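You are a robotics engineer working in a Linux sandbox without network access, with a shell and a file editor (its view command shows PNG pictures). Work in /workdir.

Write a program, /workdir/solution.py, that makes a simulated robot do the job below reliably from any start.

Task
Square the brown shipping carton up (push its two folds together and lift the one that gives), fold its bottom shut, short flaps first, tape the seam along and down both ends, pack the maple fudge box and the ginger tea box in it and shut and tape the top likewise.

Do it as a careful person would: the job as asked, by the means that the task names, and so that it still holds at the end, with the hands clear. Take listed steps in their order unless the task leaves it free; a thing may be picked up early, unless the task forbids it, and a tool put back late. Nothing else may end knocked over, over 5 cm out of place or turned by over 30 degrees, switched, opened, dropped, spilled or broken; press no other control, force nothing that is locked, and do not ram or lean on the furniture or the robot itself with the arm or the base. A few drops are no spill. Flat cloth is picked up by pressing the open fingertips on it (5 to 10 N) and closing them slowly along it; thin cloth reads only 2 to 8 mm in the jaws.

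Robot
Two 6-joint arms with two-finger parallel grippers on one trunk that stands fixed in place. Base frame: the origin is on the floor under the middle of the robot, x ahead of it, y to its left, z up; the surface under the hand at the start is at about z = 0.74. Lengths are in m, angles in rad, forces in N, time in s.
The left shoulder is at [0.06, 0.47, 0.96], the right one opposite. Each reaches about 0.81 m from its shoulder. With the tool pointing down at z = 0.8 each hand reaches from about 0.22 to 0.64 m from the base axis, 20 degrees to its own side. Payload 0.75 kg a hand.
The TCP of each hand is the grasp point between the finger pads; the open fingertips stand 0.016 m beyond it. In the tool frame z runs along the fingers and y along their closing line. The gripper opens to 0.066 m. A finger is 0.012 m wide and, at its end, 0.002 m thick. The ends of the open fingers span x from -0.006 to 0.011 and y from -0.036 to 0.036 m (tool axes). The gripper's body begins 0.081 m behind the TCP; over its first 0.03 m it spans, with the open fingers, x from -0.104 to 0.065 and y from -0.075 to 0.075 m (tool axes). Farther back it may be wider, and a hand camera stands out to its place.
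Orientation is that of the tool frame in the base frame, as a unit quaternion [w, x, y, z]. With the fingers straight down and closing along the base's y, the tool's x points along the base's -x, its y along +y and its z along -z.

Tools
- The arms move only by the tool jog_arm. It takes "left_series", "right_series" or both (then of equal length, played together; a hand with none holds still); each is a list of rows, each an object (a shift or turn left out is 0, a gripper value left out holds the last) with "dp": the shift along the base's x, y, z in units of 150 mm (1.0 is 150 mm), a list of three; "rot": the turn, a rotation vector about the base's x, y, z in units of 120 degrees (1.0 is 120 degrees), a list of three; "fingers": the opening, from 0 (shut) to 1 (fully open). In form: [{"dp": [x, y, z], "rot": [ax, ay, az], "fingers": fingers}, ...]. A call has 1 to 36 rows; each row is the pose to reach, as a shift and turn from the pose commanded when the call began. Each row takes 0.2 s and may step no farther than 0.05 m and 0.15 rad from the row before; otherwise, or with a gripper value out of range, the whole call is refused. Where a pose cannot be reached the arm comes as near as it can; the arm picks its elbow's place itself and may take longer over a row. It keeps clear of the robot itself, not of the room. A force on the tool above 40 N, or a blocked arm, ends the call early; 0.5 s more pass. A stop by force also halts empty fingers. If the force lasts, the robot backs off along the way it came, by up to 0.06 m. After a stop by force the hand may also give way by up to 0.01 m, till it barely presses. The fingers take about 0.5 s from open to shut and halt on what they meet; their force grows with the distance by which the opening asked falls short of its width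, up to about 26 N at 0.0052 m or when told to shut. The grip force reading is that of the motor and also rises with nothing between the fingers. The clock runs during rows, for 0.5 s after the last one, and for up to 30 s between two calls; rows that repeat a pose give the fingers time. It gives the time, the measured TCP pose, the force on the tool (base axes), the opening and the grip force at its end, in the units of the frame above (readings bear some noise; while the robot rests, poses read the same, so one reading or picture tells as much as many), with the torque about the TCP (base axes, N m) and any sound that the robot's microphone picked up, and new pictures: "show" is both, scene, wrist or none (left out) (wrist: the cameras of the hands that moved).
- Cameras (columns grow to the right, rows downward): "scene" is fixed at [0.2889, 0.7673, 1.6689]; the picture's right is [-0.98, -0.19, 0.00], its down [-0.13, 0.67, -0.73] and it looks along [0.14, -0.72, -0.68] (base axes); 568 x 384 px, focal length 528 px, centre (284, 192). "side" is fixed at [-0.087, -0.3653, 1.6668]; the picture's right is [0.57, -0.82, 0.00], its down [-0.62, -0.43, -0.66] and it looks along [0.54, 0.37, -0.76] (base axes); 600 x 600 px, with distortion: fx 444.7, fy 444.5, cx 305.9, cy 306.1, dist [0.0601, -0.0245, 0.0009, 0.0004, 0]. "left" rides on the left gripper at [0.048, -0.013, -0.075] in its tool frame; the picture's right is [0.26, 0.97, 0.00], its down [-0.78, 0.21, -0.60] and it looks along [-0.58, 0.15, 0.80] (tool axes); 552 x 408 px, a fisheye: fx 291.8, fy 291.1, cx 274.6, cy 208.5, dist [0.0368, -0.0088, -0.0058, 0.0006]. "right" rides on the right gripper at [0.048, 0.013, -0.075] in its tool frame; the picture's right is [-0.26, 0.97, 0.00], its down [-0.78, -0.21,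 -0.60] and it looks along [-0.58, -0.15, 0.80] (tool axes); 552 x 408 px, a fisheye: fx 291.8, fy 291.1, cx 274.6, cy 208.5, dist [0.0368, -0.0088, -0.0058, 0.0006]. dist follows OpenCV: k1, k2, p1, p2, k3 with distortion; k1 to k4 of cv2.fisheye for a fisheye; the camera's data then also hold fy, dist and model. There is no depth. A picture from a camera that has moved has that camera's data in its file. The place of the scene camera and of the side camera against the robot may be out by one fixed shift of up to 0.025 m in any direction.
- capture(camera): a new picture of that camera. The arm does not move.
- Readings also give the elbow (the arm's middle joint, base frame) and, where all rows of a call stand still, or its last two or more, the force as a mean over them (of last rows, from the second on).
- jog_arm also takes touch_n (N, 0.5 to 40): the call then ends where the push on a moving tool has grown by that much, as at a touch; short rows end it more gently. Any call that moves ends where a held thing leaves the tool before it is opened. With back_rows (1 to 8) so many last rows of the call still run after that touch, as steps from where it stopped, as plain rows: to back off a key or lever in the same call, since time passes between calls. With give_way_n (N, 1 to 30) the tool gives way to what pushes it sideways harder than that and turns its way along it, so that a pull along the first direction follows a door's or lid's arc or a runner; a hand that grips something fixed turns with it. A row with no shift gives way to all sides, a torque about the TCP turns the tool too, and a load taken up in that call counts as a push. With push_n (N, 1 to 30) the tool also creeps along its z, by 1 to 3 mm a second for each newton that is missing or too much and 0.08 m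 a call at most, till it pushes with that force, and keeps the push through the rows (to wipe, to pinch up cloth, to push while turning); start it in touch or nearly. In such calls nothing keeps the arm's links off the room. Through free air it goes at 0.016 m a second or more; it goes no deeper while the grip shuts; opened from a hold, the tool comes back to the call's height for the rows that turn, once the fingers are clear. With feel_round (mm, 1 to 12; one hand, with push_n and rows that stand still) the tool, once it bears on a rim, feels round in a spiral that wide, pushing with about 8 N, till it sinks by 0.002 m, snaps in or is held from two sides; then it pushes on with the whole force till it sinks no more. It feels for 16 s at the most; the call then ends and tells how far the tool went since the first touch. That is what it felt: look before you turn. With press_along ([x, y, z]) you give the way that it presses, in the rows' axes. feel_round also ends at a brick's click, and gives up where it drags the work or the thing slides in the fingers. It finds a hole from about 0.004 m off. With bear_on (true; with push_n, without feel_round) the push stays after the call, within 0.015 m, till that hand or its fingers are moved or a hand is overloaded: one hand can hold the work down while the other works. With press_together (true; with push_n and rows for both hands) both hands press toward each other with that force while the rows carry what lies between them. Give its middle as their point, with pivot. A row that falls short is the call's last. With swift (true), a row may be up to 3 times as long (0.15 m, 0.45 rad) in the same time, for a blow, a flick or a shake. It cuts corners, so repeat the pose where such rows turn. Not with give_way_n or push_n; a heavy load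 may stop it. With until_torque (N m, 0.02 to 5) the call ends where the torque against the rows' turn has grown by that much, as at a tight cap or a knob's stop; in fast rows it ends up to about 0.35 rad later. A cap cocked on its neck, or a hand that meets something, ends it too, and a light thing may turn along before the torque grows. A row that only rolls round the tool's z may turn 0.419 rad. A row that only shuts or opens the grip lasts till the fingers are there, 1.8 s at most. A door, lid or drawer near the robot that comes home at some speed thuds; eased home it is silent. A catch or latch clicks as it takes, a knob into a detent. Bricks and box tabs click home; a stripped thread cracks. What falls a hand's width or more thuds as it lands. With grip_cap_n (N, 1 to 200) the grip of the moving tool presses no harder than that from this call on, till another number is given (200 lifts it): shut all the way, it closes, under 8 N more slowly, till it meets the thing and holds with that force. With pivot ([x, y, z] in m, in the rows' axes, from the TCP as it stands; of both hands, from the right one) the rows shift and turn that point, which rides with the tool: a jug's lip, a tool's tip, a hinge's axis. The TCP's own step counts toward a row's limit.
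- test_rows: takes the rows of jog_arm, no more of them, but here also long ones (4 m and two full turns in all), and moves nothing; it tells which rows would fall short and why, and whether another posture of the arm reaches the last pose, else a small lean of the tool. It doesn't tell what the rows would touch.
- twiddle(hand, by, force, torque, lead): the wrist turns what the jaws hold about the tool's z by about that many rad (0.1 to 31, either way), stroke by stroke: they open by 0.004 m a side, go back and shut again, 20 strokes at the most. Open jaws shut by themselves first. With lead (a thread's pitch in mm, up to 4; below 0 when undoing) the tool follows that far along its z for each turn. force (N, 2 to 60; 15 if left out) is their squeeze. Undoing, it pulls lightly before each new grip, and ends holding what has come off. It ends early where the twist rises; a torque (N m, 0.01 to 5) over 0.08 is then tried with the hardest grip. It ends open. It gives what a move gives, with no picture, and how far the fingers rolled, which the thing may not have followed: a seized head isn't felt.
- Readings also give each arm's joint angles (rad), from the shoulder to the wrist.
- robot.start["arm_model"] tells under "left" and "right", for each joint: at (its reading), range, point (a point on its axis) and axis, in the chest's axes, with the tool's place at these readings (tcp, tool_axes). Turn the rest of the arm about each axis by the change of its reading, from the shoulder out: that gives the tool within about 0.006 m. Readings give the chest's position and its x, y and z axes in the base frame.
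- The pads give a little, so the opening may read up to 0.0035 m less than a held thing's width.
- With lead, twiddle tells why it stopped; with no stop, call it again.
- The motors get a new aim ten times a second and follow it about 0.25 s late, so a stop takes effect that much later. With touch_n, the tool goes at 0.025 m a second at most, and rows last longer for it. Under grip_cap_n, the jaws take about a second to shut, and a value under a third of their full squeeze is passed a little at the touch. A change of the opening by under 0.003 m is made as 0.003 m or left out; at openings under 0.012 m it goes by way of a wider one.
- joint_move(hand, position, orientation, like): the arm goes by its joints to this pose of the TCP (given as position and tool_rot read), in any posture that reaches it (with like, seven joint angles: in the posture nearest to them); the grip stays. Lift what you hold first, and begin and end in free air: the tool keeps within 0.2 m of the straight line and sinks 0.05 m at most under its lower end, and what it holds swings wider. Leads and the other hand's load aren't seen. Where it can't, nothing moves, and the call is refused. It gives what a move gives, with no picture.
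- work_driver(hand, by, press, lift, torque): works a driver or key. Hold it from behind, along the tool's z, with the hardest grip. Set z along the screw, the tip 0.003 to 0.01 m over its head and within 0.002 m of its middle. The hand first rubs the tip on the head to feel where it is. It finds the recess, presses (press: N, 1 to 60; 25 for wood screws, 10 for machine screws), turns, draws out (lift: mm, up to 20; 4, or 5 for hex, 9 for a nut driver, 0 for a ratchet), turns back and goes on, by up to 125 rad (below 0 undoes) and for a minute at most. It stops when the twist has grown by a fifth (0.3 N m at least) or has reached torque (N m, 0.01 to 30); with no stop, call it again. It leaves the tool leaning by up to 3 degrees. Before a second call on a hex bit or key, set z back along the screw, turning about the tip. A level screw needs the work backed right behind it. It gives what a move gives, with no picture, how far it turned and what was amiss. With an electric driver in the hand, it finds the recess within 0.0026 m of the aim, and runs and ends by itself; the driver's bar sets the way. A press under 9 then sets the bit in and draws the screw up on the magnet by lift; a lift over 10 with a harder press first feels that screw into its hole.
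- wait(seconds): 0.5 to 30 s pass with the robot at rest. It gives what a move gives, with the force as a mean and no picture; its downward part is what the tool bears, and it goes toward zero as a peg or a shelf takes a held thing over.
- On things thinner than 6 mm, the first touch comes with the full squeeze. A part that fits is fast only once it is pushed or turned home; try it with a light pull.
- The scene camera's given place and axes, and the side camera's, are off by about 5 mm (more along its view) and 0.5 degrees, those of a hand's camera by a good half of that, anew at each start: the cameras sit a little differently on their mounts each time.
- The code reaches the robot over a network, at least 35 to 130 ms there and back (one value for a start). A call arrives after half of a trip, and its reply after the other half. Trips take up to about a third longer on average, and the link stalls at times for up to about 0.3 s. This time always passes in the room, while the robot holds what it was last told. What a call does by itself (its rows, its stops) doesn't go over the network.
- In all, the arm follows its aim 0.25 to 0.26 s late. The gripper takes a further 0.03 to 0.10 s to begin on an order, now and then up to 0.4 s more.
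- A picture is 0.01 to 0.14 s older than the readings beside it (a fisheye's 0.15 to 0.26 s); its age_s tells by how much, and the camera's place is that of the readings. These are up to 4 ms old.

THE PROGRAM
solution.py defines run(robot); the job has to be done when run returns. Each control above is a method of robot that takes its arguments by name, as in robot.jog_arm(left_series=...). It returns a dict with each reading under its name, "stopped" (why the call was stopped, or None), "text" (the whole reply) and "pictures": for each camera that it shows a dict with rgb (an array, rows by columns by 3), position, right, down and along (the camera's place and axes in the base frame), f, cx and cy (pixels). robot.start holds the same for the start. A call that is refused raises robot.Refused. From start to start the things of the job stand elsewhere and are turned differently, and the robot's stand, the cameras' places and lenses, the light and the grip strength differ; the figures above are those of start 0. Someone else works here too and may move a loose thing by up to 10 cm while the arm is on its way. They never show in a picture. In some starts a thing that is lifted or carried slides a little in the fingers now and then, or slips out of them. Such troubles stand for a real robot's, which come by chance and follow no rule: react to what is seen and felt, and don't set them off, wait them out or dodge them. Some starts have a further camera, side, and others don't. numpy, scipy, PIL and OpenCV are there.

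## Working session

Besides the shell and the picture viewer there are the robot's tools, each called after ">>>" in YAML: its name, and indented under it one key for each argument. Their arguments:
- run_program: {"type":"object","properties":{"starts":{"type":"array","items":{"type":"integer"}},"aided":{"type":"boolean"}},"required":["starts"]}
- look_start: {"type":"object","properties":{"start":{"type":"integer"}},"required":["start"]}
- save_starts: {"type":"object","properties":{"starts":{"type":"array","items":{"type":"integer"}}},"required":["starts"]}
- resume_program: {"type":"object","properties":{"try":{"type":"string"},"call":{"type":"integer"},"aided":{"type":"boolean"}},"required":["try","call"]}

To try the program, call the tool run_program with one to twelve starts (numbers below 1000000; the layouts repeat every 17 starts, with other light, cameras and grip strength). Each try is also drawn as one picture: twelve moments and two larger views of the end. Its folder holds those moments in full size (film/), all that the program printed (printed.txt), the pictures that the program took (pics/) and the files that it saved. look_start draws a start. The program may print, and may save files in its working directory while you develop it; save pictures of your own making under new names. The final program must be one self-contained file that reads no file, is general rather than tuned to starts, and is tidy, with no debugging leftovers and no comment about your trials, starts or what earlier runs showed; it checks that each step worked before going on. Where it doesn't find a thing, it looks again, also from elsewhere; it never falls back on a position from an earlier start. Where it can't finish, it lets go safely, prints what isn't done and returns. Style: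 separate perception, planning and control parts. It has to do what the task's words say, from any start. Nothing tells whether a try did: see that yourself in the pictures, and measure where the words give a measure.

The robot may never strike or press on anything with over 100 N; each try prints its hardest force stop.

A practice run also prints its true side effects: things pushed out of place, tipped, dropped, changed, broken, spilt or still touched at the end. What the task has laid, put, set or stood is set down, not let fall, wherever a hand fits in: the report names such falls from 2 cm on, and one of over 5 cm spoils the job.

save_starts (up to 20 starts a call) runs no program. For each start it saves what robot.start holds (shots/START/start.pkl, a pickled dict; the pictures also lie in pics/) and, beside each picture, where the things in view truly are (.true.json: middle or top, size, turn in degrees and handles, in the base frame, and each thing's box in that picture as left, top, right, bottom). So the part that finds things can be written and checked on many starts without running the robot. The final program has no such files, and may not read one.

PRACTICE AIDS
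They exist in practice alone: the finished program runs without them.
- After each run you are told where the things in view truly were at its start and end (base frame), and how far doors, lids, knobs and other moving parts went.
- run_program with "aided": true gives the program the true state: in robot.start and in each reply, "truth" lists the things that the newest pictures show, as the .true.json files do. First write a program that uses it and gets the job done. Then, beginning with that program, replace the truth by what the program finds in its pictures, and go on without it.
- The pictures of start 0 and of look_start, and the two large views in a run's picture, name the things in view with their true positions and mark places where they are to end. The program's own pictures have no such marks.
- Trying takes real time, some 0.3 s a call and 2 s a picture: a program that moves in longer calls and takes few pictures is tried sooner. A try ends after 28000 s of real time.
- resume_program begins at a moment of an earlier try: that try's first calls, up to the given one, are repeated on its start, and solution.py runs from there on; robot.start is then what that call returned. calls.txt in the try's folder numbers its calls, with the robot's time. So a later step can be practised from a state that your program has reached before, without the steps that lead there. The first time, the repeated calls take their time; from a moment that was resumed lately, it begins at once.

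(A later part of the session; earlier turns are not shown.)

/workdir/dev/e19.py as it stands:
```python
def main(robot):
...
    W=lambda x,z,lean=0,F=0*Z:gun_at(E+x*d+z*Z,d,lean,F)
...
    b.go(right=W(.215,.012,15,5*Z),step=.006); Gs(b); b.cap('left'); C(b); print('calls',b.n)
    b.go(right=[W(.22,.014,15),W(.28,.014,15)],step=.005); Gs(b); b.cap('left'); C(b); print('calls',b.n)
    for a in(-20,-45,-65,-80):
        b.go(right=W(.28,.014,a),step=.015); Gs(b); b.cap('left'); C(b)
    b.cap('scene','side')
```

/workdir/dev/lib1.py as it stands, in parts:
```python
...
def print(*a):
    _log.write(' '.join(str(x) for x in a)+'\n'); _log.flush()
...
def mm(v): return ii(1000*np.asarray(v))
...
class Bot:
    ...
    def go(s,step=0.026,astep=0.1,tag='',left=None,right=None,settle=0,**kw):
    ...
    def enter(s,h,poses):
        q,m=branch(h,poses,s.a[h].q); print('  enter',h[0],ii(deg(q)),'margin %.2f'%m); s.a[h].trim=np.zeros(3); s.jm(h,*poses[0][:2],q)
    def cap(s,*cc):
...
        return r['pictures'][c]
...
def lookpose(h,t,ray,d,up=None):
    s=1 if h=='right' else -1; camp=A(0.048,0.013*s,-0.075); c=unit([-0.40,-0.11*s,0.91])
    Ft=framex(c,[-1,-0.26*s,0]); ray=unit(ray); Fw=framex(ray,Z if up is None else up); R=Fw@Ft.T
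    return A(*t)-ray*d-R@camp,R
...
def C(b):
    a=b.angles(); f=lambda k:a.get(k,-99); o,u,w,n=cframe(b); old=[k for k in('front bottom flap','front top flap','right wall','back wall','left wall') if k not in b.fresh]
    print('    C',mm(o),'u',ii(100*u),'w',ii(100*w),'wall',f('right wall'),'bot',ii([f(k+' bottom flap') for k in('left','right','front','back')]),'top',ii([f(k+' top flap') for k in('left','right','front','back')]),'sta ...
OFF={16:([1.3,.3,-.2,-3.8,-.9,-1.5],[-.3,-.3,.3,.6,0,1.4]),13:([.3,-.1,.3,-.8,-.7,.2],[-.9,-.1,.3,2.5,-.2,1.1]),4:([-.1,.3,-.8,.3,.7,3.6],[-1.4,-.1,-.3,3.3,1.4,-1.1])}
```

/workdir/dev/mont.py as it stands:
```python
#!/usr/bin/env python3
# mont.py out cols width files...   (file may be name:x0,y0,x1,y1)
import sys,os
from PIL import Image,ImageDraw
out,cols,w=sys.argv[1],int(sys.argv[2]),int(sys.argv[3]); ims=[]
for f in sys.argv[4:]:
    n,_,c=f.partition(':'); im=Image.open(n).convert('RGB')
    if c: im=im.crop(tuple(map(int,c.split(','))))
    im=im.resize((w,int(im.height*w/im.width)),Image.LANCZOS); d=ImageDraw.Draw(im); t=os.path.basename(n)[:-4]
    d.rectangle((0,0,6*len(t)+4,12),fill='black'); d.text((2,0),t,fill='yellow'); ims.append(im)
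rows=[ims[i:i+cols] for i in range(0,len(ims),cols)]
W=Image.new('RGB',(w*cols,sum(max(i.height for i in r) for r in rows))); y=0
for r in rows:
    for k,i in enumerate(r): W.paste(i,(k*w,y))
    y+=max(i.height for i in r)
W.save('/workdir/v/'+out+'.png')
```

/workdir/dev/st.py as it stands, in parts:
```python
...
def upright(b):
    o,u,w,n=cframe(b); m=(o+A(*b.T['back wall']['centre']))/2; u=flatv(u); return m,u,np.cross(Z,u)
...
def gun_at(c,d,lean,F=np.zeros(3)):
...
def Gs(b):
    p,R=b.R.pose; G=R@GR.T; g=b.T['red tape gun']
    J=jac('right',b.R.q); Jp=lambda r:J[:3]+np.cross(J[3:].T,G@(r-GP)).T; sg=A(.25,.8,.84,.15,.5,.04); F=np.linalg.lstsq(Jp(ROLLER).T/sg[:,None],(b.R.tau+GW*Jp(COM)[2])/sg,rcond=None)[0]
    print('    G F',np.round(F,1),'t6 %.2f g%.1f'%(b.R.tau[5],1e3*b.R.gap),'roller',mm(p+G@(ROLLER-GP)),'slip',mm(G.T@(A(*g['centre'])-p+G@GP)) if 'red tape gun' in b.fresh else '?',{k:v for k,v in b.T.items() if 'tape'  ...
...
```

```bash
cd /workdir && cat dev/lib1.py
```

```text
import numpy as np, cv2, json, pickle, time
from scipy.spatial.transform import Rotation as Rot
np.set_printoptions(precision=4, suppress=True, linewidth=200)
_log=open('log.txt','w')
def print(*a):
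    _log.write(' '.join(str(x) for x in a)+'\n'); _log.flush()
A=lambda *x: np.array(x,float)
X,Y,Z=np.eye(3); rad=np.radians; deg=np.degrees; norm=np.linalg.norm
def unit(v): v=np.asarray(v,float); return v/norm(v)
def q2R(q): return Rot.from_quat([q[1],q[2],q[3],q[0]]).as_matrix()
def R2q(R): q=Rot.from_matrix(R).as_quat(); return [float(q[i]) for i in(3,0,1,2)]
def rv(v): return Rot.from_rotvec(v).as_matrix()
def logR(R): return Rot.from_matrix(R).as_rotvec()
def Rz(a): c,s=np.cos(a),np.sin(a); return np.array([[c,-s,0],[s,c,0],[0,0,1.]])
def Ry(a): c,s=np.cos(a),np.sin(a); return np.array([[c,0,s],[0,1.,0],[-s,0,c]])
def frame(z,y): z=unit(z); y=np.asarray(y,float); y=unit(y-z*(y@z)); return np.c_[np.cross(y,z),y,z]
def framex(z,x): z=unit(z); x=np.asarray(x,float); x=unit(x-z*(x@z)); return np.c_[x,np.cross(z,x),z]
def cs(a,u,v): return u*np.cos(rad(a))+v*np.sin(rad(a))
def ii(v): return '('+','.join(str(int(round(x))) for x in v)+')'
def mm(v): return ii(1000*np.asarray(v))
SH={'left':A(0.06,0.47,0.96),'right':A(0.06,-0.47,0.96)}
LO=A(-3.05,-1.81,.04,-3.05,-1.83,-3.05); HI=A(3.05,1.22,3.1,3.05,2.19,3.05)
def fk(h,q):
    s=1 if h=='right' else -1; B=Rz(s*q[0]); F=Ry(q[1]+q[2]); R=B@F@Rz(s*q[3])@Ry(q[4])@Rz(s*q[5])
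    return SH[h]+B@(Ry(q[1])@A(.06,0,.3)+F@A(0,0,.3))+.1997*R[:,2],R
def wrap(a): return (a+np.pi)%(2*np.pi)-np.pi
def ik(h,p,R,near=None):
    s=1 if h=='right' else -1; w=p-0.1997*R[:,2]-SH[h]; a=np.arctan2(w[1],w[0]); L1=np.hypot(.06,.3); L2=.3; d=min(norm(w),L1+L2-1e-4)
    e=np.arccos((d*d-L1*L1-L2*L2)/(2*L1*L2)); up=np.arctan2(np.hypot(w[0],w[1]),w[2])-np.arctan2(L2*np.sin(e),L1+L2*np.cos(e)); o=np.arctan2(.06,.3)
    M=(Rz(a)@Ry(up+e)).T@R
    q=A(s*a,up-o,e+o,s*np.arctan2(M[1,2],M[0,2]),np.arccos(np.clip(M[2,2],-1,1)),s*np.arctan2(M[2,1],-M[2,0]))
    if near is not None:
        f=A(*q[:3],wrap(q[3]+np.pi),-q[4],wrap(q[5]+np.pi))
        if norm(f-near)<norm(q-near): return f
    return q
def reach(h,p,R): return norm(p-0.1997*R[:,2]-SH[h])
def jac(h,q):
    s=1 if h=='right' else -1; B=Rz(s*q[0]); F=B@Ry(q[1]+q[2]); G=F@Rz(s*q[3]); z=(G@Ry(q[4]))[:,2]
    e=B@Ry(q[1])@A(.06,0,.3); w=e+.3*F[:,2]; p=w+.1997*z; ax=np.array([s*Z,B[:,1],B[:,1],s*F[:,2],G[:,1],s*z])
    return np.c_[np.cross(ax,p-np.array([0*Z,0*Z,e,w,w,w])),ax].T
def branch(h,poses,near=None):
    """start joints of the wrist posture that follows the poses best, and the margin it keeps"""
    q0=ik(h,*poses[0][:2]); best=[]
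    for q in(q0,A(*q0[:3],wrap(q0[3]+np.pi),-q0[4],wrap(q0[5]+np.pi))):
        Q=[q]
        for a,c in zip(poses,poses[1:]):
            t=logR(c[1]@a[1].T); n=int(max(norm(t)/.1,norm(c[0]-a[0])/.02))+1
            for j in range(1,n+1): Q.append(ik(h,a[0]+(c[0]-a[0])*j/n,rv(t*j/n)@a[1],Q[-1]))
        Q=np.array(Q); m=min((Q-LO).min(),(HI-Q).min(),abs(Q[:,4]).min()-.1)
        if len(Q)>1 and abs(np.diff(Q,axis=0)).max()>1: m=-1
        best.append((min(m,.25)-(0 if near is None else .01*norm(q-near)),m,q))
    _,m,q=max(best,key=lambda x:x[0]); return q,m
SIG=A(.25,.3,.84,.11,.5,.1); KP=A(65,190,220,70,150,15)
def w6(w): return np.r_[w,np.zeros(6-len(w))]
class Arm:
    def __init__(s,h): s.h=h; s.off=np.zeros(6); s.trim=np.zeros(3); s.lean=np.zeros(6); s.cmd=None; s.load=np.zeros(3)
    def read(s,r):
        h=s.h; s.meas=(A(*r[h+'_position']),q2R(r[h+'_tool_rot'])); s.q=ik(h,*s.meas,A(*r[h+'_joint angles'])[[0,1,3,4,5,6]])
        s.F=A(*r[h+'_force']); s.M=A(*r[h+'_wrist_torque']); s.gap=r[h+'_finger_gap']
        J=jac(h,s.q); s.tau=J.T@np.r_[s.F,s.M]; s.f=np.linalg.lstsq(J[:3].T/SIG[:,None],s.tau/SIG,rcond=None)[0]
        if s.cmd is None: s.cmd=s.meas; s.aim=s.pose; s.qa=s.q+s.off
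    @property
    def pose(s): return fk(s.h,s.q+s.off)
    @property
    def p(s): return s.pose[0]
    def lag(s):
        q=s.qa; sg=1 if s.h=='right' else -1; F=Ry(q[1]+q[2]); G=F@Rz(sg*q[3]); z=.2*(G@Ry(q[4]))[:,2]; M=np.cross(z,-Z)
        a=.06*np.cos(q[1])+.3*np.sin(q[1]); f=.3*F[0,2]; m3=65*M@F[:,2]; m4=22*M@G[:,1]
        ep=A(-2.5,4.5,0,m3-3.5,m4-4,-3.5); em=A(2.5,70*a+66*f+27*z[0],55*f+4*z[0],m3+3.5,m4+4,3.5)
        return ((ep+em)/2+s.lean*(ep-em)/2)/1e3+jac(s.h,q).T@w6(s.load)/KP
    def order(s,p,R):
        q=ik(s.h,p+s.trim,R,s.qa); s.lean=np.clip(s.lean+(q-s.qa)/.002,-1,1); s.qa=q; s.aim=(p,R)
        return fk(s.h,q-s.off-s.lag())
class Stop(Exception): pass
def run(robot):
    try: main(robot)
    except Stop as e: print('STOP',e)
class Counted:
    def __init__(s,r,b): s.__dict__.update(r=r,b=b)
    def __getattr__(s,k):
        f=getattr(s.r,k)
        def g(**kw): r=f(**kw); s.b.n+=1; return r
        return g
class Bot:
    def dump(s):
        pickle.dump((s.n,{h:(m.cmd,m.trim,m.q,m.tau,m.lag(),m.load,m.aim,m.qa,m.lean) for h,m in s.a.items()},s.T,s.V),s.f); s.f.flush()
    def __init__(s,robot,off=None,res=None):
        s.r=Counted(robot,s); s.n=0; s.strict=True; s.V={}; s.f=open('state.pkl','wb'); s.a={h:Arm(h) for h in SH}; s.L,s.R=s.a['left'],s.a['right']; s.T={}; s.quiet=False
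        if off: s.L.off,s.R.off=rad(off[0]),rad(off[1])
        if res:
            f=open('/workdir/runs/%s/state.pkl'%res[0],'rb')
            while s.n<res[1]: s.n,st,s.T,s.V=pickle.load(f)
        s.note(robot.start)
        if res:
            for h,m in s.a.items():
                m.cmd,m.trim=st[h][:2]; c=ik(h,*m.cmd,m.q); m.qa=c+m.off; m.lean=np.clip((c+m.lag()-m.q)/.003,-1,1); m.qa=c+m.off+m.lag(); p,R=fk(h,m.qa); m.aim=(p-m.trim,R)
                if len(st[h])>5: m.load,m.aim,m.qa,m.lean=st[h][5:]
        import atexit; atexit.register(s.dump)
    def note(s,r):
        for t in r.get('truth',[]) or []: s.T[t['name'].replace('brown shipping carton ','')]=t
        if r.get('truth'): s.fresh={t['name'].replace('brown shipping carton ','') for t in r['truth']}
        if 'left_position' in r:
            s.last=r
            for a in s.a.values(): a.read(r)
        return r
    def extra(s,r,tag):
        ex=[l for l in r['text'].split('\n') if not l.startswith(('left_','right_','chest','time','right joints','left joints','stops so far'))]
        if ex: print('  !',tag,' | '.join(ex).replace('the force on the tool changed by as much as was asked; the commanded pose now lies on the row\'s line, as far along as the tool got','touch').replace('approached as far as the arm can','').replace('(1 is at the shoulder)','')[:200])
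    def send(s,rows,tag='',**kw):
        a={}
        for h,L in rows.items():
            p0,R0=s.a[h].cmd; a[h+'_series']=[dict(dp=((p-p0)/.15).tolist(),rot=(logR(R@R0.T)/rad(120)).tolist(),**({} if g is None else {'fingers':float(g)})) for p,R,g in L]
        r=s.note(s.r.jog_arm(**a,**kw)); s.extra(r,tag); bad=r['stopped'] or 'out of reach' in r['text']
        for h,L in rows.items():
            m=s.a[h]
            if not bad: m.cmd=L[-1][:2]; continue
            if "row's line" in r['text']:
                P=[m.cmd]+[x[:2] for x in L]; best=None
                for (p0,R0),(p1,R1) in zip(P,P[1:]):
                    d=p1-p0; t=np.clip((m.meas[0]-p0)@d/max(d@d,1e-12),0,1); e=norm(p0+t*d-m.meas[0])
                    if best is None or e<best[0]: best=(e,(p0+t*d,rv(t*logR(R1@R0.T))@R0))
                m.cmd=best[1]
            else: m.cmd=m.meas
            m.aim=m.pose; m.qa=m.q+m.off
        return r,bad
    def go(s,step=0.026,astep=0.1,tag='',left=None,right=None,settle=0,**kw):
        s.dump(); paths={h:(v if isinstance(v,list) else [v]) for h,v in(('left',left),('right',right)) if v is not None}
        rows={h:[] for h in paths}
        for i in range(max(map(len,paths.values()))):
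            W={h:P[min(i,len(P)-1)] for h,P in paths.items()}
            k=max(1,*[int(np.ceil(max(norm(w[0]-s.a[h].aim[0])/step,norm(logR(w[1]@s.a[h].aim[1].T))/astep))) for h,w in W.items()])
            for h,w in W.items():
                m=s.a[h]; p0,R0=m.aim; t=logR(w[1]@R0.T)
                if reach(h,w[0],w[1])>.6: print('  ! far',h,round(reach(h,w[0],w[1]),3))
                l0=w6(m.load); l1=w6(w[3]) if len(w)>3 else l0
                for j in range(1,k+1): m.load=l0+(l1-l0)*j/k; rows[h].append((*m.order(p0+(w[0]-p0)*j/k,rv(t*j/k)@R0),w[2] if len(w)>2 else None))
        n=len(next(iter(rows.values()))); i=0; aims={h:s.a[h].aim for h in rows}
        while i<n:
            j=min(n,i+36)
            for h in rows:
                for k in range(i,j):
                    if norm(logR(rows[h][k][1]@s.a[h].cmd[1].T))>2.0: j=k; break
            r,bad=s.send({h:L[i:j] for h,L in rows.items()},tag,**kw); i=j
            if bad and s.strict: [s.show(h,tag,aims[h]) for h in rows]; s.cap('scene'); raise Stop()
            if bad: break
        if settle and not bad: s.settle(list(rows),settle)
        if not s.quiet:
            for h in rows: s.show(h,tag,aims[h])
        return r
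    def settle(s,hs,n=3,tol=.0015):
        for i in range(n):
            rows={}; s.dump()
            for h in hs:
                m=s.a[h]; e=m.aim[0]-m.p
                if norm(e)<tol: continue
                m.trim=np.clip(m.trim+.8*e,-.015,.015); rows[h]=[(*m.order(*m.aim),None)]
            if not rows: break
            s.send(rows)
            if s.quiet is None: print('   settle',[mm(s.a[h].p-s.a[h].aim[0]) for h in hs])
    def show(s,h,tag='',aim=None):
        m=s.a[h]; p,R=m.pose; pt,Rt=aim or m.aim
        print(f"{s.last['time']:.0f} {tag} {h[0]} p{mm(p)} e{mm(p-pt)} r{ii(deg(logR(R@Rt.T)))} f{ii(m.f)} g{m.gap*1000:.1f}")
    def jm(s,h,p,R,q=None):
        s.dump(); m=s.a[h]; m.load=0*Z; q=ik(h,p,R) if q is None else q; m.lean=np.sign(q-m.q); m.qa=q; m.aim=(p,R); c=q-m.off-m.lag(); m.cmd=fk(h,c)
        r=s.note(s.r.joint_move(hand=h,position=m.cmd[0].tolist(),orientation=R2q(m.cmd[1]),like=np.insert(c,2,0).tolist())); s.extra(r,'jm')
        if not s.quiet: s.show(h,'jm')
    def enter(s,h,poses):
        q,m=branch(h,poses,s.a[h].q); print('  enter',h[0],ii(deg(q)),'margin %.2f'%m); s.a[h].trim=np.zeros(3); s.jm(h,*poses[0][:2],q)
    def cap(s,*cc):
        for c in cc: s.dump(); r=s.note(s.r.capture(camera=c))
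        return r['pictures'][c]
    def wait(s,t=.6): s.dump(); return s.note(s.r.wait(seconds=t))
    def angles(s): return {k:v['now'] for k,v in s.T.items() if 'now' in v}
def lookpose(h,t,ray,d,up=None):
    s=1 if h=='right' else -1; camp=A(0.048,0.013*s,-0.075); c=unit([-0.40,-0.11*s,0.91])
    Ft=framex(c,[-1,-0.26*s,0]); ray=unit(ray); Fw=framex(ray,Z if up is None else up); R=Fw@Ft.T
    return A(*t)-ray*d-R@camp,R
def tip(p,R,y=0,g=None,z=0.016,x=0.002,F=None): return (p-R@A(x,y,z),R,g)+(() if F is None else (F,))
def cframe(b):
    """front wall hinge-line centre, u (left->right), w (bottom->top), n (front->back)"""
    T=b.T; p0,p1=(A(*T['front %s flap'%k]['pivot']) for k in('bottom','top')); o=(p0+p1)/2
    w=-unit(T['right wall']['axis']); u=unit(A(*T['back wall']['pivot'])-A(*T['left wall']['pivot'])); return o,u,w,np.cross(u,w)
def C(b):
    a=b.angles(); f=lambda k:a.get(k,-99); o,u,w,n=cframe(b); old=[k for k in('front bottom flap','front top flap','right wall','back wall','left wall') if k not in b.fresh]
    print('    C',mm(o),'u',ii(100*u),'w',ii(100*w),'wall',f('right wall'),'bot',ii([f(k+' bottom flap') for k in('left','right','front','back')]),'top',ii([f(k+' top flap') for k in('left','right','front','back')]),'stale%d'%len(old) if old else '')
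OFF={16:([1.3,.3,-.2,-3.8,-.9,-1.5],[-.3,-.3,.3,.6,0,1.4]),13:([.3,-.1,.3,-.8,-.7,.2],[-.9,-.1,.3,2.5,-.2,1.1]),4:([-.1,.3,-.8,.3,.7,3.6],[-1.4,-.1,-.3,3.3,1.4,-1.1])}
```

```bash
cd /workdir && cat dev/st.py && cat dev/e18.py dev/e19.py
```

```text
TZ=.74
def flatv(v): return unit(v*A(1,1,0))
def up(P,d): return (P[0]+d,*P[1:])
def grip(P,g): return (P[0],P[1],g)
def look(b):
    old=b.fresh=set()
    for c in('scene','side'):
        try: b.cap(c)
        except Exception: pass
def move_tray(b,d):
    t=b.T['treat tray']; c=A(*t['centre']); u=cs(t['yaw'],X,Y); v=np.cross(Z,u); e=unit(d)
    k=min(.103/abs(e@u),.133/abs(e@v)); a,bb=k*e@u,k*e@v
    if abs(bb)>.09: p=c+np.clip(a,-.07,.07)*u+.133*np.sign(bb)*v; n=v
    else: p=c+.103*np.sign(a)*u; n=u
    p[2]=.742; R=frame(-Z,n*np.sign(n[1]))
    b.jm('left',*tip(p+.1*Z,R)[:2]); b.go(left=[tip(p+.05*Z,R,g=.4),tip(p+.002*Z,R)],step=.015)
    b.go(left=[tip(p+.002*Z,R,g=0)]*3); b.go(left=tip(p+d+.002*Z,R),step=.01); p=p+d
    b.go(left=[tip(p+.003*Z,R,g=.4)]*2+[tip(p+.15*Z,R)],step=.02)
def square(b):
    c,u,v,_=cframe(b); c[2]=TZ; u=flatv(u); v=np.cross(Z,u)
    Lf=c-.11*u; H=c+.11*u+.0035*Z; Rf=c+.26*u
    RL=framex(cs(44,u,-Z),-v); RR=framex(cs(50,-u,-Z),-v)
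    yl=.0025*np.sign(RL[2,1]); yr=.0075*np.sign(RR[2,1])
    tl=lambda p,g=None:tip(p,RL,yl,g); tr=lambda p,g=None:tip(p,RR,yr,g)
    b.enter('left',[tl(Lf-.015*u+.12*Z),tl(Lf)]); b.enter('right',[tr(Rf+.015*u+.12*Z),tr(Rf),tr(c+.12*Z)])
    b.go(left=tl(Lf-.012*u+.015*Z,0),right=tr(Rf+.012*u+.02*Z,.15),step=.015,settle=2)
    b.go(left=tl(Lf-.012*u+.002*Z),right=tr(Rf+.012*u+.0086*Z),step=.003)
    b.go(left=tl(Lf+.002*Z),right=tr(Rf+.009*Z),step=.003)
    for a,d in((3,30),(5,45),(10,45),(20,36),(45,20),(70,12),(98,10)):
        b.go(left=tl(Lf+d*2e-4*u+.002*Z),right=[tr(H+(.15-x*7e-5)*cs(x,u,Z)-d*u/1e3) for x in([a-12,a] if a>40 else [a])],step=.005); C(b)
        if a-b.angles()['right wall']>22: raise Stop('no give')
    b.go(left=tl(Lf-.015*u+.004*Z),right=tr(H+.141*cs(108,u,Z)-.006*u),step=.004); C(b)
    b.go(left=[tl(Lf-.05*u+.02*Z),tl(Lf-.16*u+.15*Z)],step=.015); C(b)
    H=cframe(b)[0]+.11*u+.0018*Z
    b.go(right=[tr(H+.146*cs(x,u,Z)-.003*u) for x in(118,128,136)],step=.006); C(b)
    b.go(right=[tr(H+r*cs(x,u,Z)) for x,r in((125,.149),(110,.15),(95,.152),(80,.158),(70,.2))],step=.008); look(b); C(b)
def quarter(b,m,u,m2,ang,off=np.zeros(3),lift=.045,sq=.012):
    """m: carton centre, u: level long axis (left->right), turn by ang about -u, centre goes to m2"""
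    f=np.cross(Z,u); P={}
    for h,s in(('left',1),('right',-1)):
        t=rv(u*rad(ang/2))@Z; R=framex(cs(40,s*u,-t),t)
        def pose(k,d,R=R,s=s):
            Q=rv(-u*rad(ang*k)); return tip(m+(m2-m)*k+lift*Z*np.sin(np.pi*k)+Q@(off-s*u*(.1135+d)),Q@R,g=1,x=.008)
        P[h]=[up(pose(0,.05),.12*Z),pose(0,.03),pose(0,.005),pose(0,-sq)]+[up(pose(k,-sq),.012*Z) for k in np.linspace(0,1,7)]+[pose(1,-sq),pose(1,.01),pose(1,.04),up(pose(1,.06),.12*Z)]
        b.enter(h,P[h])
    S=lambda i,j:{h:P[h][i:j] for h in P}
    b.go(**S(1,3),step=.02,settle=2); b.go(**S(3,4),step=.004); C(b)
    b.go(**S(4,8),step=.008); C(b); b.cap('scene'); b.go(**S(8,11),step=.008); C(b); b.go(**S(11,13),step=.004); C(b); b.go(**S(13,15),step=.02); look(b); C(b)
def centre(b): o,u,w,n=cframe(b); return (o+A(*b.T['back wall']['centre']))/2,flatv(u)
def drag(b,goal):
    for i in range(3):
        c,u,v,_=cframe(b); c[2]=TZ; u=flatv(u); C(b)
        if norm(c-goal)<.012 and abs(u[0])<.04: return
        P=lambda c,u,z,g=1:tip(c+.06*u+(.012+z)*Z,framex(cs(65,-u,-Z),-u),g=g,x=-.004)
        b.enter('right',[P(c,u,.07),P(goal,-Y,0)]); b.go(right=P(c,u,.01),step=.015,settle=1); b.go(right=P(c,u,-.005),step=.004)
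        b.go(right=P(goal,-Y,-.005),step=.008,astep=.04); b.go(right=P(goal,-Y,.07),step=.02)
def stand_up(b,m2):
    m,u=centre(b); w=np.cross(Z,u); e=A(*b.T['back bottom flap']['pivot'])-.06*w+.05*u; R=framex(cs(20,w,-u),u)
    yaw=np.arctan2(w[1],w[0]); hh=(e[2]-TZ)/2
    def P(k,g=None,z=.004):
        a=rad(90*k); Q=Rz(-yaw*k)@rv(-u*a); c=m+(m2-m)*k; c[2]=TZ+z+hh*np.cos(a)+.1255*np.sin(a); return c+Q@(e-m),Q@R,g
    path=[P(k) for k in np.linspace(1/6,1,9)]; R0=rv(-u*rad(15))@R; pre=(e-.06*R0[:,2],R0,.7)
    b.enter('right',[up(pre,.05*Z)]+path); b.go(right=[pre]*2,settle=2); b.go(right=(e,R0),step=.01); b.go(right=[(e,R0,0)]*3); C(b)
    b.go(right=path[:5],step=.01); C(b); b.go(right=path[5:]+[P(1,z=-.001)],step=.01); C(b)
    b.go(right=[P(1,.5,0)]*2+[up(P(1),.05*Z),up(P(1),.06*Z-.15*Y)],step=.015); look(b); C(b)
def upright(b):
    o,u,w,n=cframe(b); m=(o+A(*b.T['back wall']['centre']))/2; u=flatv(u); return m,u,np.cross(Z,u)
def onflap(m,d,half,hz,a,r,side,tq):
    """point on the outer face of the flap hinged at m+half*d, and the force it gives"""
    n=cs(a-90,Z,-d); return m+hz*Z+half*d+r*cs(a,Z,-d)+.002*n+side,n*tq/r*np.clip(a/50,0,1)
def touch(pF,R,g=0,y=0):
    """pose whose fingertip corner nearest to the surface lies on it"""
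    p,F=pF; n=R.T@F; n=n/max(norm(n),1e-9) ; return tip(p,R,y=y-.002*np.tanh(5*n[1]),g=g,x=-.005*np.tanh(5*n[0]),F=F)
def free(P): return (*P[:3],np.zeros(3))
def shut(b):
    m,u,f=upright(b)
    RL=framex(cs(45,cs(25,u,f),-Z),-cs(115,u,f)); RH=framex(cs(75,-u,-Z),-f); RR=framex(cs(50,-u,-Z),-f)
    yr=.034*np.sign(RH[:,1]@u)
    Ls=lambda a:touch(onflap(m,-u,.112,.047,a,.058-.012*max(a,0)/90,.018*f,.13),RL)
    Rs=lambda a:touch(onflap(m,u,.112,.047,a,.058+.008*max(a,0)/90,.018*f,.13),RH,1,yr)
    hold=tip(m+.018*f+.0226*u+(.0488-.018-.002)*Z,RH,yr,1,x=0,F=3.5*Z-u)
    Lf=lambda a:touch(onflap(m,-f,.0765,.0505,a,.06,-.04*u,.42),RL)
    Rb=lambda a:touch(onflap(m,f,.0765,.0505,a,.06,.03*u,.42),RR)
    b.enter('left',[up(Ls(-20),.05*Z),Ls(0),Ls(90),Lf(-20),Lf(90)]); b.enter('right',[up(Rs(-20),.05*Z),Rs(0),hold,Rb(-20),Rb(90)])
    b.go(left=[up(Ls(-20),.05*Z)]*2+[Ls(-20)],right=[up(Rs(-20),.05*Z)]*2+[Rs(-20)],step=.015,settle=2); b.quiet=False
    for L in([0,15,30,45],[60,75,88]): b.go(left=[Ls(a) for a in L],right=[Rs(a) for a in L],step=.007); C(b)
    b.go(left=Ls(93),right=hold,step=.004,settle=1); C(b)
    b.go(left=[free(up(Ls(93),.02*Z-.01*u)),free(up(Ls(93),.11*Z-.03*u))],step=.015); C(b); b.cap('scene'); print('calls',b.n)
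    longs(b)
def turn(P,c,w): Q=rv(w); return (c+Q@(P[0]-c),Q@P[1],*P[2:])
def longs(b,m2=A(.385,-.09,0),az=-18):
    m,u,f=upright(b); H=m+.0505*Z-.0765*f; R=framex(cs(25,u,-Z),-Z); RR=framex(cs(50,-u,-Z),-f)
    Lf=lambda a,g=None,d=0:turn((H+.058*Z-.094*u-d*R[:,2],R,g),H,-np.cross(f,Z)*rad(a))
    Rb=lambda a:touch(onflap(m,f,.0765,.0505,a,.06,-.02*u,.42),RR)
    yaw=rad(az)-np.arctan2(u[1],u[0]); mv=lambda P,k:up(turn(P,m,Z*yaw*k),k*(m2-m)*A(1,1,0))
    b.enter('left',[Lf(0,.4,.07),Lf(0),Lf(80)]+[mv(Lf(55),k) for k in(0,.5,1)]); b.go(left=[Lf(0,.4,.05)]*2,settle=1); b.go(left=[Lf(0)]+[Lf(0,0)]*3,step=.012); C(b)
    for L in([15,30,45],[60,70,80]): b.go(left=[Lf(a) for a in L],step=.007); C(b)
    b.cap('scene'); hold=b.R.aim+(1,)
    b.go(right=[free(up(hold,.03*Z)),free(up(hold,.13*Z+.02*u)),up(Rb(-20),.05*Z),Rb(-20)],step=.015,settle=1); C(b)
    for L in([0,15,30,45],[60,75,89]): b.go(right=[Rb(a) for a in L],step=.007); C(b)
    b.wait(8); b.cap('scene'); C(b)
    b.go(left=[Lf(65),Lf(55)],right=[free(Rb(a)) for a in(65,40)]+[free(up(Rb(40),.06*Z)),up(free(Rb(40)),.08*Z-.2*Y)],step=.015)
    b.go(left=[mv(Lf(55),k) for k in np.linspace(0,1,7)]+[mv(P,1) for P in(Lf(45),Lf(45,.3),Lf(45,.3),Lf(45,.3,.06))]+[up(mv(Lf(45,.3,.06),1),.05*Z)],step=.01); look(b); C(b); print('calls',b.n)
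GW=4.5; COM=A(.02,-.005,0); ROLLER=A(.1415,-.0505,0); GP=A(-.055,-.017,.004); GR=framex(cs(90,X,-Z),-X)
def gun_at(c,d,lean,F=np.zeros(3)):
    gx=-cs(lean,Z,d); gy=-cs(lean,d,-Z); G=np.c_[gx,gy,np.cross(gx,gy)]; return c+G@(GP-ROLLER),G@GR,0,np.r_[F-GW*Z,np.cross(G@(ROLLER-GP),F)+np.cross(G@(COM-GP),-GW*Z)]
def Gs(b):
    p,R=b.R.pose; G=R@GR.T; g=b.T['red tape gun']
    J=jac('right',b.R.q); Jp=lambda r:J[:3]+np.cross(J[3:].T,G@(r-GP)).T; sg=A(.25,.8,.84,.15,.5,.04); F=np.linalg.lstsq(Jp(ROLLER).T/sg[:,None],(b.R.tau+GW*Jp(COM)[2])/sg,rcond=None)[0]
    print('    G F',np.round(F,1),'t6 %.2f g%.1f'%(b.R.tau[5],1e3*b.R.gap),'roller',mm(p+G@(ROLLER-GP)),'slip',mm(G.T@(A(*g['centre'])-p+G@GP)) if 'red tape gun' in b.fresh else '?',{k:v for k,v in b.T.items() if 'tape' in k and 'gun' not in k} or '')
def take_gun(b,then):
    g=b.T['red tape gun']; c=A(*g['centre']); G=Rz(rad(g['yaw'])); P=(c+G@GP,G@GR,0,0*Z); e=c+G@A(0,-.05,-.029)
    path=[turn(P,e,G[:,0]*rad(a))[:3]+(-2*Z,) for a in(20,40,62)]+[up(turn(P,e,G[:,0]*rad(85)),.08*Z)[:3]+(-5*Z,),gun_at(A(c[0]+.03,c[1]+.05,.85),-G[:,0],20)]
    b.enter('right',[up(P,.09*Z),P]+path+then); b.go(right=[grip(up(P,.05*Z),.8)]*2,settle=2); b.go(right=[grip(P,.8)]+[P]*4,step=.012); Gs(b)
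    b.go(right=path[:4],step=.012,astep=.07); look(b); Gs(b); b.go(right=path[4:]+then[:1]); look(b); Gs(b)
def via(az,pitch,waz=20): R=framex(cs(pitch,cs(az,X,Y),-Z),Z); return SH['right']+.27*cs(waz,X,Y)+.29*Z+.2*R[:,2],R,0
VIA=[via(55,15,5),via(20,27),via(0,15,40)]
def spin(b,m2,ang):
    m,u,f=upright(b); P={}
    for h,s in(('left',-1),('right',1)):
        def pose(k,d,s=s):
            Q=Rz(rad(ang*k)); R=framex(cs(50,-s*cs(60+30*k,X,-Y),-Z),Z)
            return tip(m+(m2-m)*k+Q@(s*.085*u+s*(.0815+d)*f)+.04*Z,R,g=0,x=0,F=0*Z)
        P[h]=[up(pose(0,.03),.1*Z),pose(0,.02)]+[pose(k,0) for k in np.linspace(0,1,7)]+[pose(1,.02),up(pose(1,.03),.1*Z)]; b.enter(h,P[h])
    S=lambda i,j:{h:P[h][i:j] for h in P}
    b.go(**S(0,2),step=.02,settle=1); b.go(**S(2,9),step=.008); b.go(**S(9,11)); look(b); C(b)
def main(robot):
    b=Bot(robot,OFF[4],('037_start4',90)); b.quiet=True; m,u,f=upright(b); d=-u
    E=m+.0523*Z-.114*d
    W=lambda x,z,lean=0,F=0*Z:gun_at(E+x*d+z*Z,d,lean,F)
    take_gun(b,[up(W(-.035,0),-.2*Y),W(-.035,-.03),W(0,.012),W(.2,.012,25)]); b.quiet=False
    R=framex(cs(50,-d,-Z),-Z); Lp=lambda z,g,F:tip(m+(.0523+z)*Z+.085*d,R,g=g,x=.005,F=F*Z)
    b.enter('left',[Lp(.1,1,0),Lp(0,1,0)]); b.go(left=[Lp(.07,1,0)]*2,settle=1)
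    b.go(left=[Lp(.045,1,0),Lp(.02,1,8),Lp(.008,.8,11),Lp(0.001,.45,13)],step=.006); look(b); C(b); print('calls',b.n); m,u,f=upright(b); E=m+.0523*Z-.114*d
    b.go(right=[W(-.035,-.03),W(-.025,-.05,-5)],step=.015,settle=2); Gs(b); print('calls',b.n)
    b.go(right=W(-.012,-.05,-5,-4*d),step=.003); Gs(b); C(b)
    b.go(right=W(-.012,-.005,-5,-4*d),step=.005); b.cap('scene'); Gs(b); C(b)
    b.go(right=[W(-.012*np.cos(a),.012*np.sin(a),-5,-4*np.cos(a)*d+8*np.sin(a)*Z) for a in rad(A(0,30,60,90))]+[W(.04,.012,-5,10*Z)],step=.004); b.cap('scene','side'); Gs(b); C(b)
    b.go(right=W(.1,.012,0,10*Z),step=.005); b.cap('left','scene','side'); Gs(b); C(b); print('calls',b.n)
def main(robot):
    b=Bot(robot,OFF[4],('039_start4',122)); b.quiet=True; m,u,f=upright(b); d=-u; E=m+.0523*Z-.114*d; print(mm(E))
    W=lambda x,z,lean=0,F=0*Z:gun_at(E+x*d+z*Z,d,lean,F)
    P=free(b.L.aim+(1,)); b.go(left=[up(P,.02*Z),up(P,.04*Z+.2*f)],step=.015); look(b); C(b)
    b.enter('left',[lookpose('left',E+.22*d+.02*Z,-f-.25*Z+.15*d,.28,-Z)])
    b.go(right=W(.215,.012,15,5*Z),step=.006); Gs(b); b.cap('left'); C(b); print('calls',b.n)
    b.go(right=[W(.22,.014,15),W(.28,.014,15)],step=.005); Gs(b); b.cap('left'); C(b); print('calls',b.n)
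    for a in(-20,-45,-65,-80):
        b.go(right=W(.28,.014,a),step=.015); Gs(b); b.cap('left'); C(b)
```

```bash
cd /workdir && cat > dev/e19.py <<'EOF'
def main(robot):
    b=Bot(robot,OFF[4],('040_start4',125)); b.quiet=True; m,u,f=upright(b); d=-u; E=m+.0523*Z-.114*d; print(mm(E))
    W=lambda x,z,lean=0,F=0*Z:gun_at(E+x*d+z*Z,d,lean,F)
    for up_ in(Z,-Z):
        try: b.enter('left',[lookpose('left',E+.22*d+.02*Z,-f-.35*Z+.15*d,.26,up_)]); break
        except robot.Refused as e: print('ref',e)
    b.go(right=W(.215,.012,15,5*Z),step=.006); Gs(b); b.cap('left'); C(b); print('calls',b.n)
    b.go(right=[W(.22,.014,15),W(.28,.014,15)],step=.005); Gs(b); b.cap('left'); C(b); print('calls',b.n)
    for a in(-20,-45,-65,-80):
        b.go(right=W(.28,.014,a),step=.015); Gs(b); b.cap('left'); C(b)
    b.cap('scene','side')
EOF
cd dev && ./mk.sh lib1.py st.py e19.py; cat mk.sh last.sh pl.py; ls ../runs | tail -3
```

```text
built
#!/bin/bash
cd /workdir/dev; cat "$@" > ../solution.py; python3 -m py_compile ../solution.py && echo built
#!/bin/bash
# last.sh [n pics for montage] [cols] [width]
cd /workdir/runs; d=$(ls -d */ | tail -1); ln -sfn /workdir/runs/$d /workdir/L; echo $d $(date +%T); ls $d/pics/*.png 2>/dev/null | tail -14 | xargs -r -n1 basename | sed 's/.png//' | tr '\n' ' '; echo; cut -c1-220 $d/log.txt
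[ -n "$1" ] && python3 /workdir/dev/mont.py a ${2:-3} ${3:-480} $(ls $d/pics/*.png | tail -$1); true
import sys
exec(open('lib1.py').read().replace("_log=open('log.txt','w')","_log=sys.stdout")); exec(open('st.py').read())
038_start4
039_start4
040_start4
```

>>> resume_program:
  try: "040_start4"
  call: 125
  aided: true

```text
start 4: the simulator could not run this start; take another
```

```bash
cd /workdir; ls runs | tail -3; tail -5 runs/040_start4/calls.txt; ls runs/040_start4
```

```text
038_start4
039_start4
040_start4
121 238.7 s capture
122 238.8 s capture
123 242.6 s jog_arm
124 242.6 s capture
125 242.7 s capture
calls.txt
film
film.png
log.txt
pics
printed.txt
solution.py
state.pkl
```

>>> resume_program:
  try: "040_start4"
  call: 125
  aided: true

```text
start 4: the program ran to its end; ended at 261 s after 13 calls; force stops 1, the hardest at 42 N; side effects: parcel tray was pushed out of place; parcel gun is still touched; parcel front bottom is still touched; picture: runs/042_start4/film.png
truly, at the start (base frame, m): brown shipping carton middle [0.447, -0.125, 0.742], turned -91.0 degrees; maple fudge box middle [0.535, 0.16, 0.78], turned -136.0 degrees; brown shipping carton inside top [0.403, -0.124, 0.818], turned -91.0 degrees; ginger tea box middle [0.454, 0.244, 0.779], turned -136.0 degrees; treat tray middle [0.492, 0.204, 0.745], turned -136.0 degrees; brown shipping carton back bottom flap middle [0.355, -0.273, 0.751], turned to 0.0 degrees (shut 90.0, open 0.0); brown shipping carton front bottom flap middle [0.359, -0.123, 0.742], turned to 0.0 degrees (shut 90.0, open 0.0); brown shipping carton left bottom flap middle [0.363, -0.088, 0.748], turned to 0.0 degrees (shut 90.0, open 0.0); brown shipping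 carton right bottom flap middle [0.358, -0.308, 0.744], turned to -0.0 degrees (shut 90.0, open 0.0); brown shipping carton back wall middle [0.444, -0.275, 0.751], turned to 178.0 degrees (shut 90.0, open 0.0); brown shipping carton left wall middle [0.448, -0.09, 0.748], turned to 2.0 degrees (shut 90.0, open 0.0); brown shipping carton right wall middle [0.443, -0.311, 0.744], turned to 2.0 degrees (shut 90.0, open 0.0); brown shipping carton left top flap middle [0.533, -0.092, 0.748], turned to 0.0 degrees (shut 90.0, open 0.0); brown shipping carton back top flap middle [0.532, -0.277, 0.751], turned to 0.0 degrees (shut 90.0, open 0.0); brown shipping carton front top flap middle [0.536, -0.128, 0.742], turned to 0.0 degrees (shut 90.0, open 0.0); brown shipping carton right top flap middle [0.528, -0.312, 0.744], turned to -0.0 degrees (shut 90.0, open 0.0)
truly, at the end (base frame, m): brown shipping carton middle [0.368, -0.147, 0.866], turned -18.0 degrees; maple fudge box middle [0.527, 0.33, 0.78], turned -140.0 degrees; brown shipping carton inside top [0.392, -0.074, 0.911], turned -18.0 degrees; ginger tea box middle [0.452, 0.419, 0.779], turned -140.0 degrees; red tape gun middle [0.392, -0.082, 0.986], turned 162.0 degrees; brown shipping carton right bottom flap middle [0.462, -0.096, 0.913], turned to 90.0 degrees (shut 90.0, open 0.0); brown shipping carton front bottom flap middle [0.38, -0.111, 0.917], turned to 90.3 degrees (shut 90.0, open 0.0); brown shipping carton back bottom flap middle [0.404, -0.037, 0.917], turned to 90.3 degrees (shut 90.0, open 0.0); brown shipping carton right wall middle [0.499, -0.108, 0.866], turned to 89.7 degrees (shut 90.0, open 0.0); brown shipping carton left bottom flap middle [0.322, -0.051, 0.913], turned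 to 90.0 degrees (shut 90.0, open 0.0); brown shipping carton back wall middle [0.416, -0.001, 0.866], turned to 90.3 degrees (shut 90.0, open 0.0); brown shipping carton left wall middle [0.286, -0.039, 0.866], turned to 89.7 degrees (shut 90.0, open 0.0); brown shipping carton right top flap middle [0.499, -0.108, 0.781], turned to 0.0 degrees (shut 90.0, open 0.0); brown shipping carton front top flap middle [0.367, -0.151, 0.778], turned to -6.5 degrees (shut 90.0, open 0.0); brown shipping carton back top flap middle [0.416, -0.001, 0.778], turned to 1.5 degrees (shut 90.0, open 0.0); brown shipping carton left top flap middle [0.286, -0.039, 0.781], turned to -0.0 degrees (shut 90.0, open 0.0)
truly, parts that move: brown shipping carton back bottom flap turns from 90 (shut) to 0 (open) degrees: 0 at the start, -5.7 to 90.3 on the way, 90.3 at the end; brown shipping carton front bottom flap turns from 90 (shut) to 0 (open) degrees: 0 at the start, -0.3 to 90.3 on the way, 90.3 at the end; brown shipping carton left bottom flap turns from 90 (shut) to 0 (open) degrees: 0 at the start, 0 to 108.2 on the way, 90 at the end; brown shipping carton right bottom flap turns from 90 (shut) to 0 (open) degrees: -0 at the start, -0 to 110.3 on the way, 90 at the end; brown shipping carton back wall turns from 90 (shut) to 0 (open) degrees: 178 at the start, 45 to 178 on the way, 90.3 at the end; brown shipping carton left wall turns from 90 (shut) to 0 (open) degrees: 2 at the start, 2 to 135 on the way, 89.7 at the end; brown shipping carton right wall turns from 90 (shut) to 0 (open) degrees: 2 at the start, 2 to 135 on the way, 89.7 at the end; brown shipping carton left top flap turns from 90 (shut) to 0 (open) degrees: 0 at the start, 0 to 0 on the way, -0 at the end
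```

```bash
cd /workdir && dev/last.sh 2 2 560
```

```text
042_start4/ 14:55:03
152_side 156_left 158_left 160_left 162_left 165_left 167_scene 
(498,-117,919)
  enter l (34,19,87,48,74,-111) margin 0.89
  !  heard: rip, rip, rip
    G F [0.8 0.2 7.3] t6 -0.15 g21.8 roller (297,-49,932) slip (1,2,3) 
    C (366,-156,866) u (95,-31,0) w (0,0,-100) wall 89.7 bot (90,90,90,90) top (0,0,1,2) 
calls 128
    G F [ 0.7  1.8 -1.9] t6 0.13 g21.8 roller (230,-29,929) slip (2,3,4) 
    C (365,-156,866) u (95,-31,0) w (0,0,-100) wall 89.7 bot (90,90,90,90) top (0,0,1,2) 
calls 130
    G F [-0.3 -0.3  0.2] t6 -0.01 g21.8 roller (234,-30,932) slip (0,2,3) 
    C (365,-156,866) u (95,-31,0) w (0,0,-100) wall 89.7 bot (90,90,90,90) top (0,0,1,2) 
    G F [0.5 2.1 2. ] t6 0.12 g21.8 roller (233,-25,944) slip (0,1,4) 
    C (365,-156,866) u (95,-31,0) w (0,0,-100) wall 89.7 bot (90,90,90,90) top (0,0,1,2) 
  !  heard: snap
    G F [7.2 3.5 7.6] t6 0.85 g24.1 roller (258,-26,977) slip (-2,-9,11) 
    C (363,-164,866) u (95,-31,0) w (0,0,-100) wall 89.7 bot (90,90,90,90) top (0,0,8,-4) 
  !  stopped in row 4 (right hand): the force on the tool passed its limit at 42 N (the readings are from after the stop); the commanded pose is now the measured one
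261  r p(439,-100,1006) e(19,-4,73) r(7,-8,-2) f(1,1,2) g24.7
STOP 
```

```bash
cd /workdir && python3 dev/mont.py a 3 552 L/pics/156_left.png L/pics/158_left.png L/pics/160_left.png L/pics/162_left.png L/pics/165_left.png L/pics/167_scene.png
```

```text
(no output)
```

View /workdir/v/a.png

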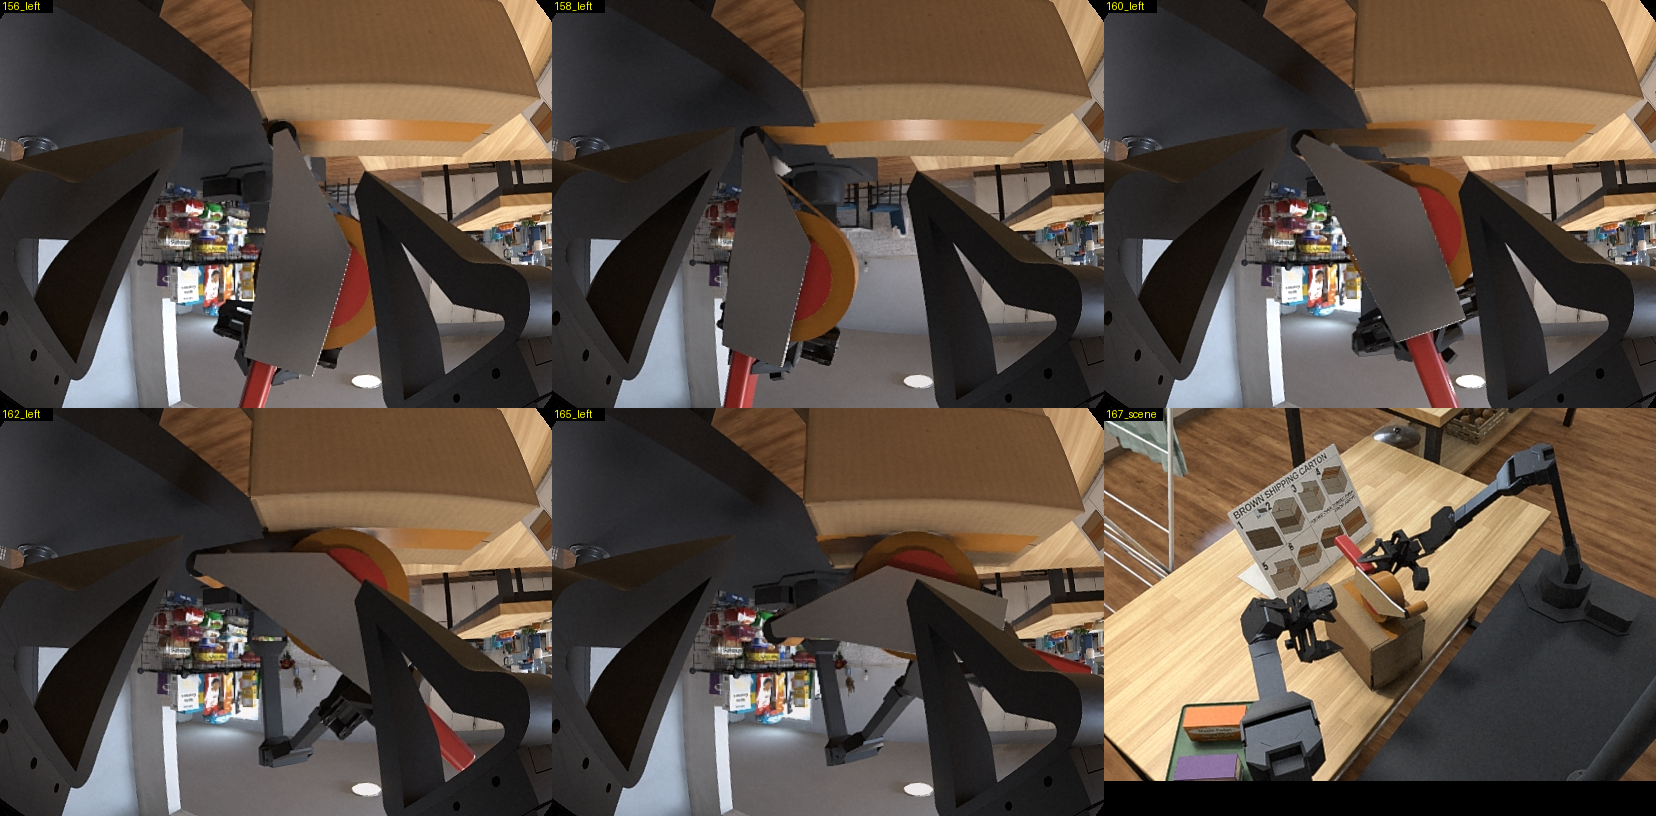

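```bash
cd /workdir && python3 dev/mont.py a 2 700 L/pics/158_left.png:150,50,400,230 L/pics/162_left.png:150,50,400,230 L/pics/165_left.png:150,80,400,260 L/pics/167_scene.png:190,170,370,300; ls L/film
```

```text
00_0s.png
01_19s.png
02_30s.png
03_48s.png
04_68s.png
05_108s.png
06_125s.png
07_149s.png
08_182s.png
09_216s.png
10_245s.png
11_261s.png
```

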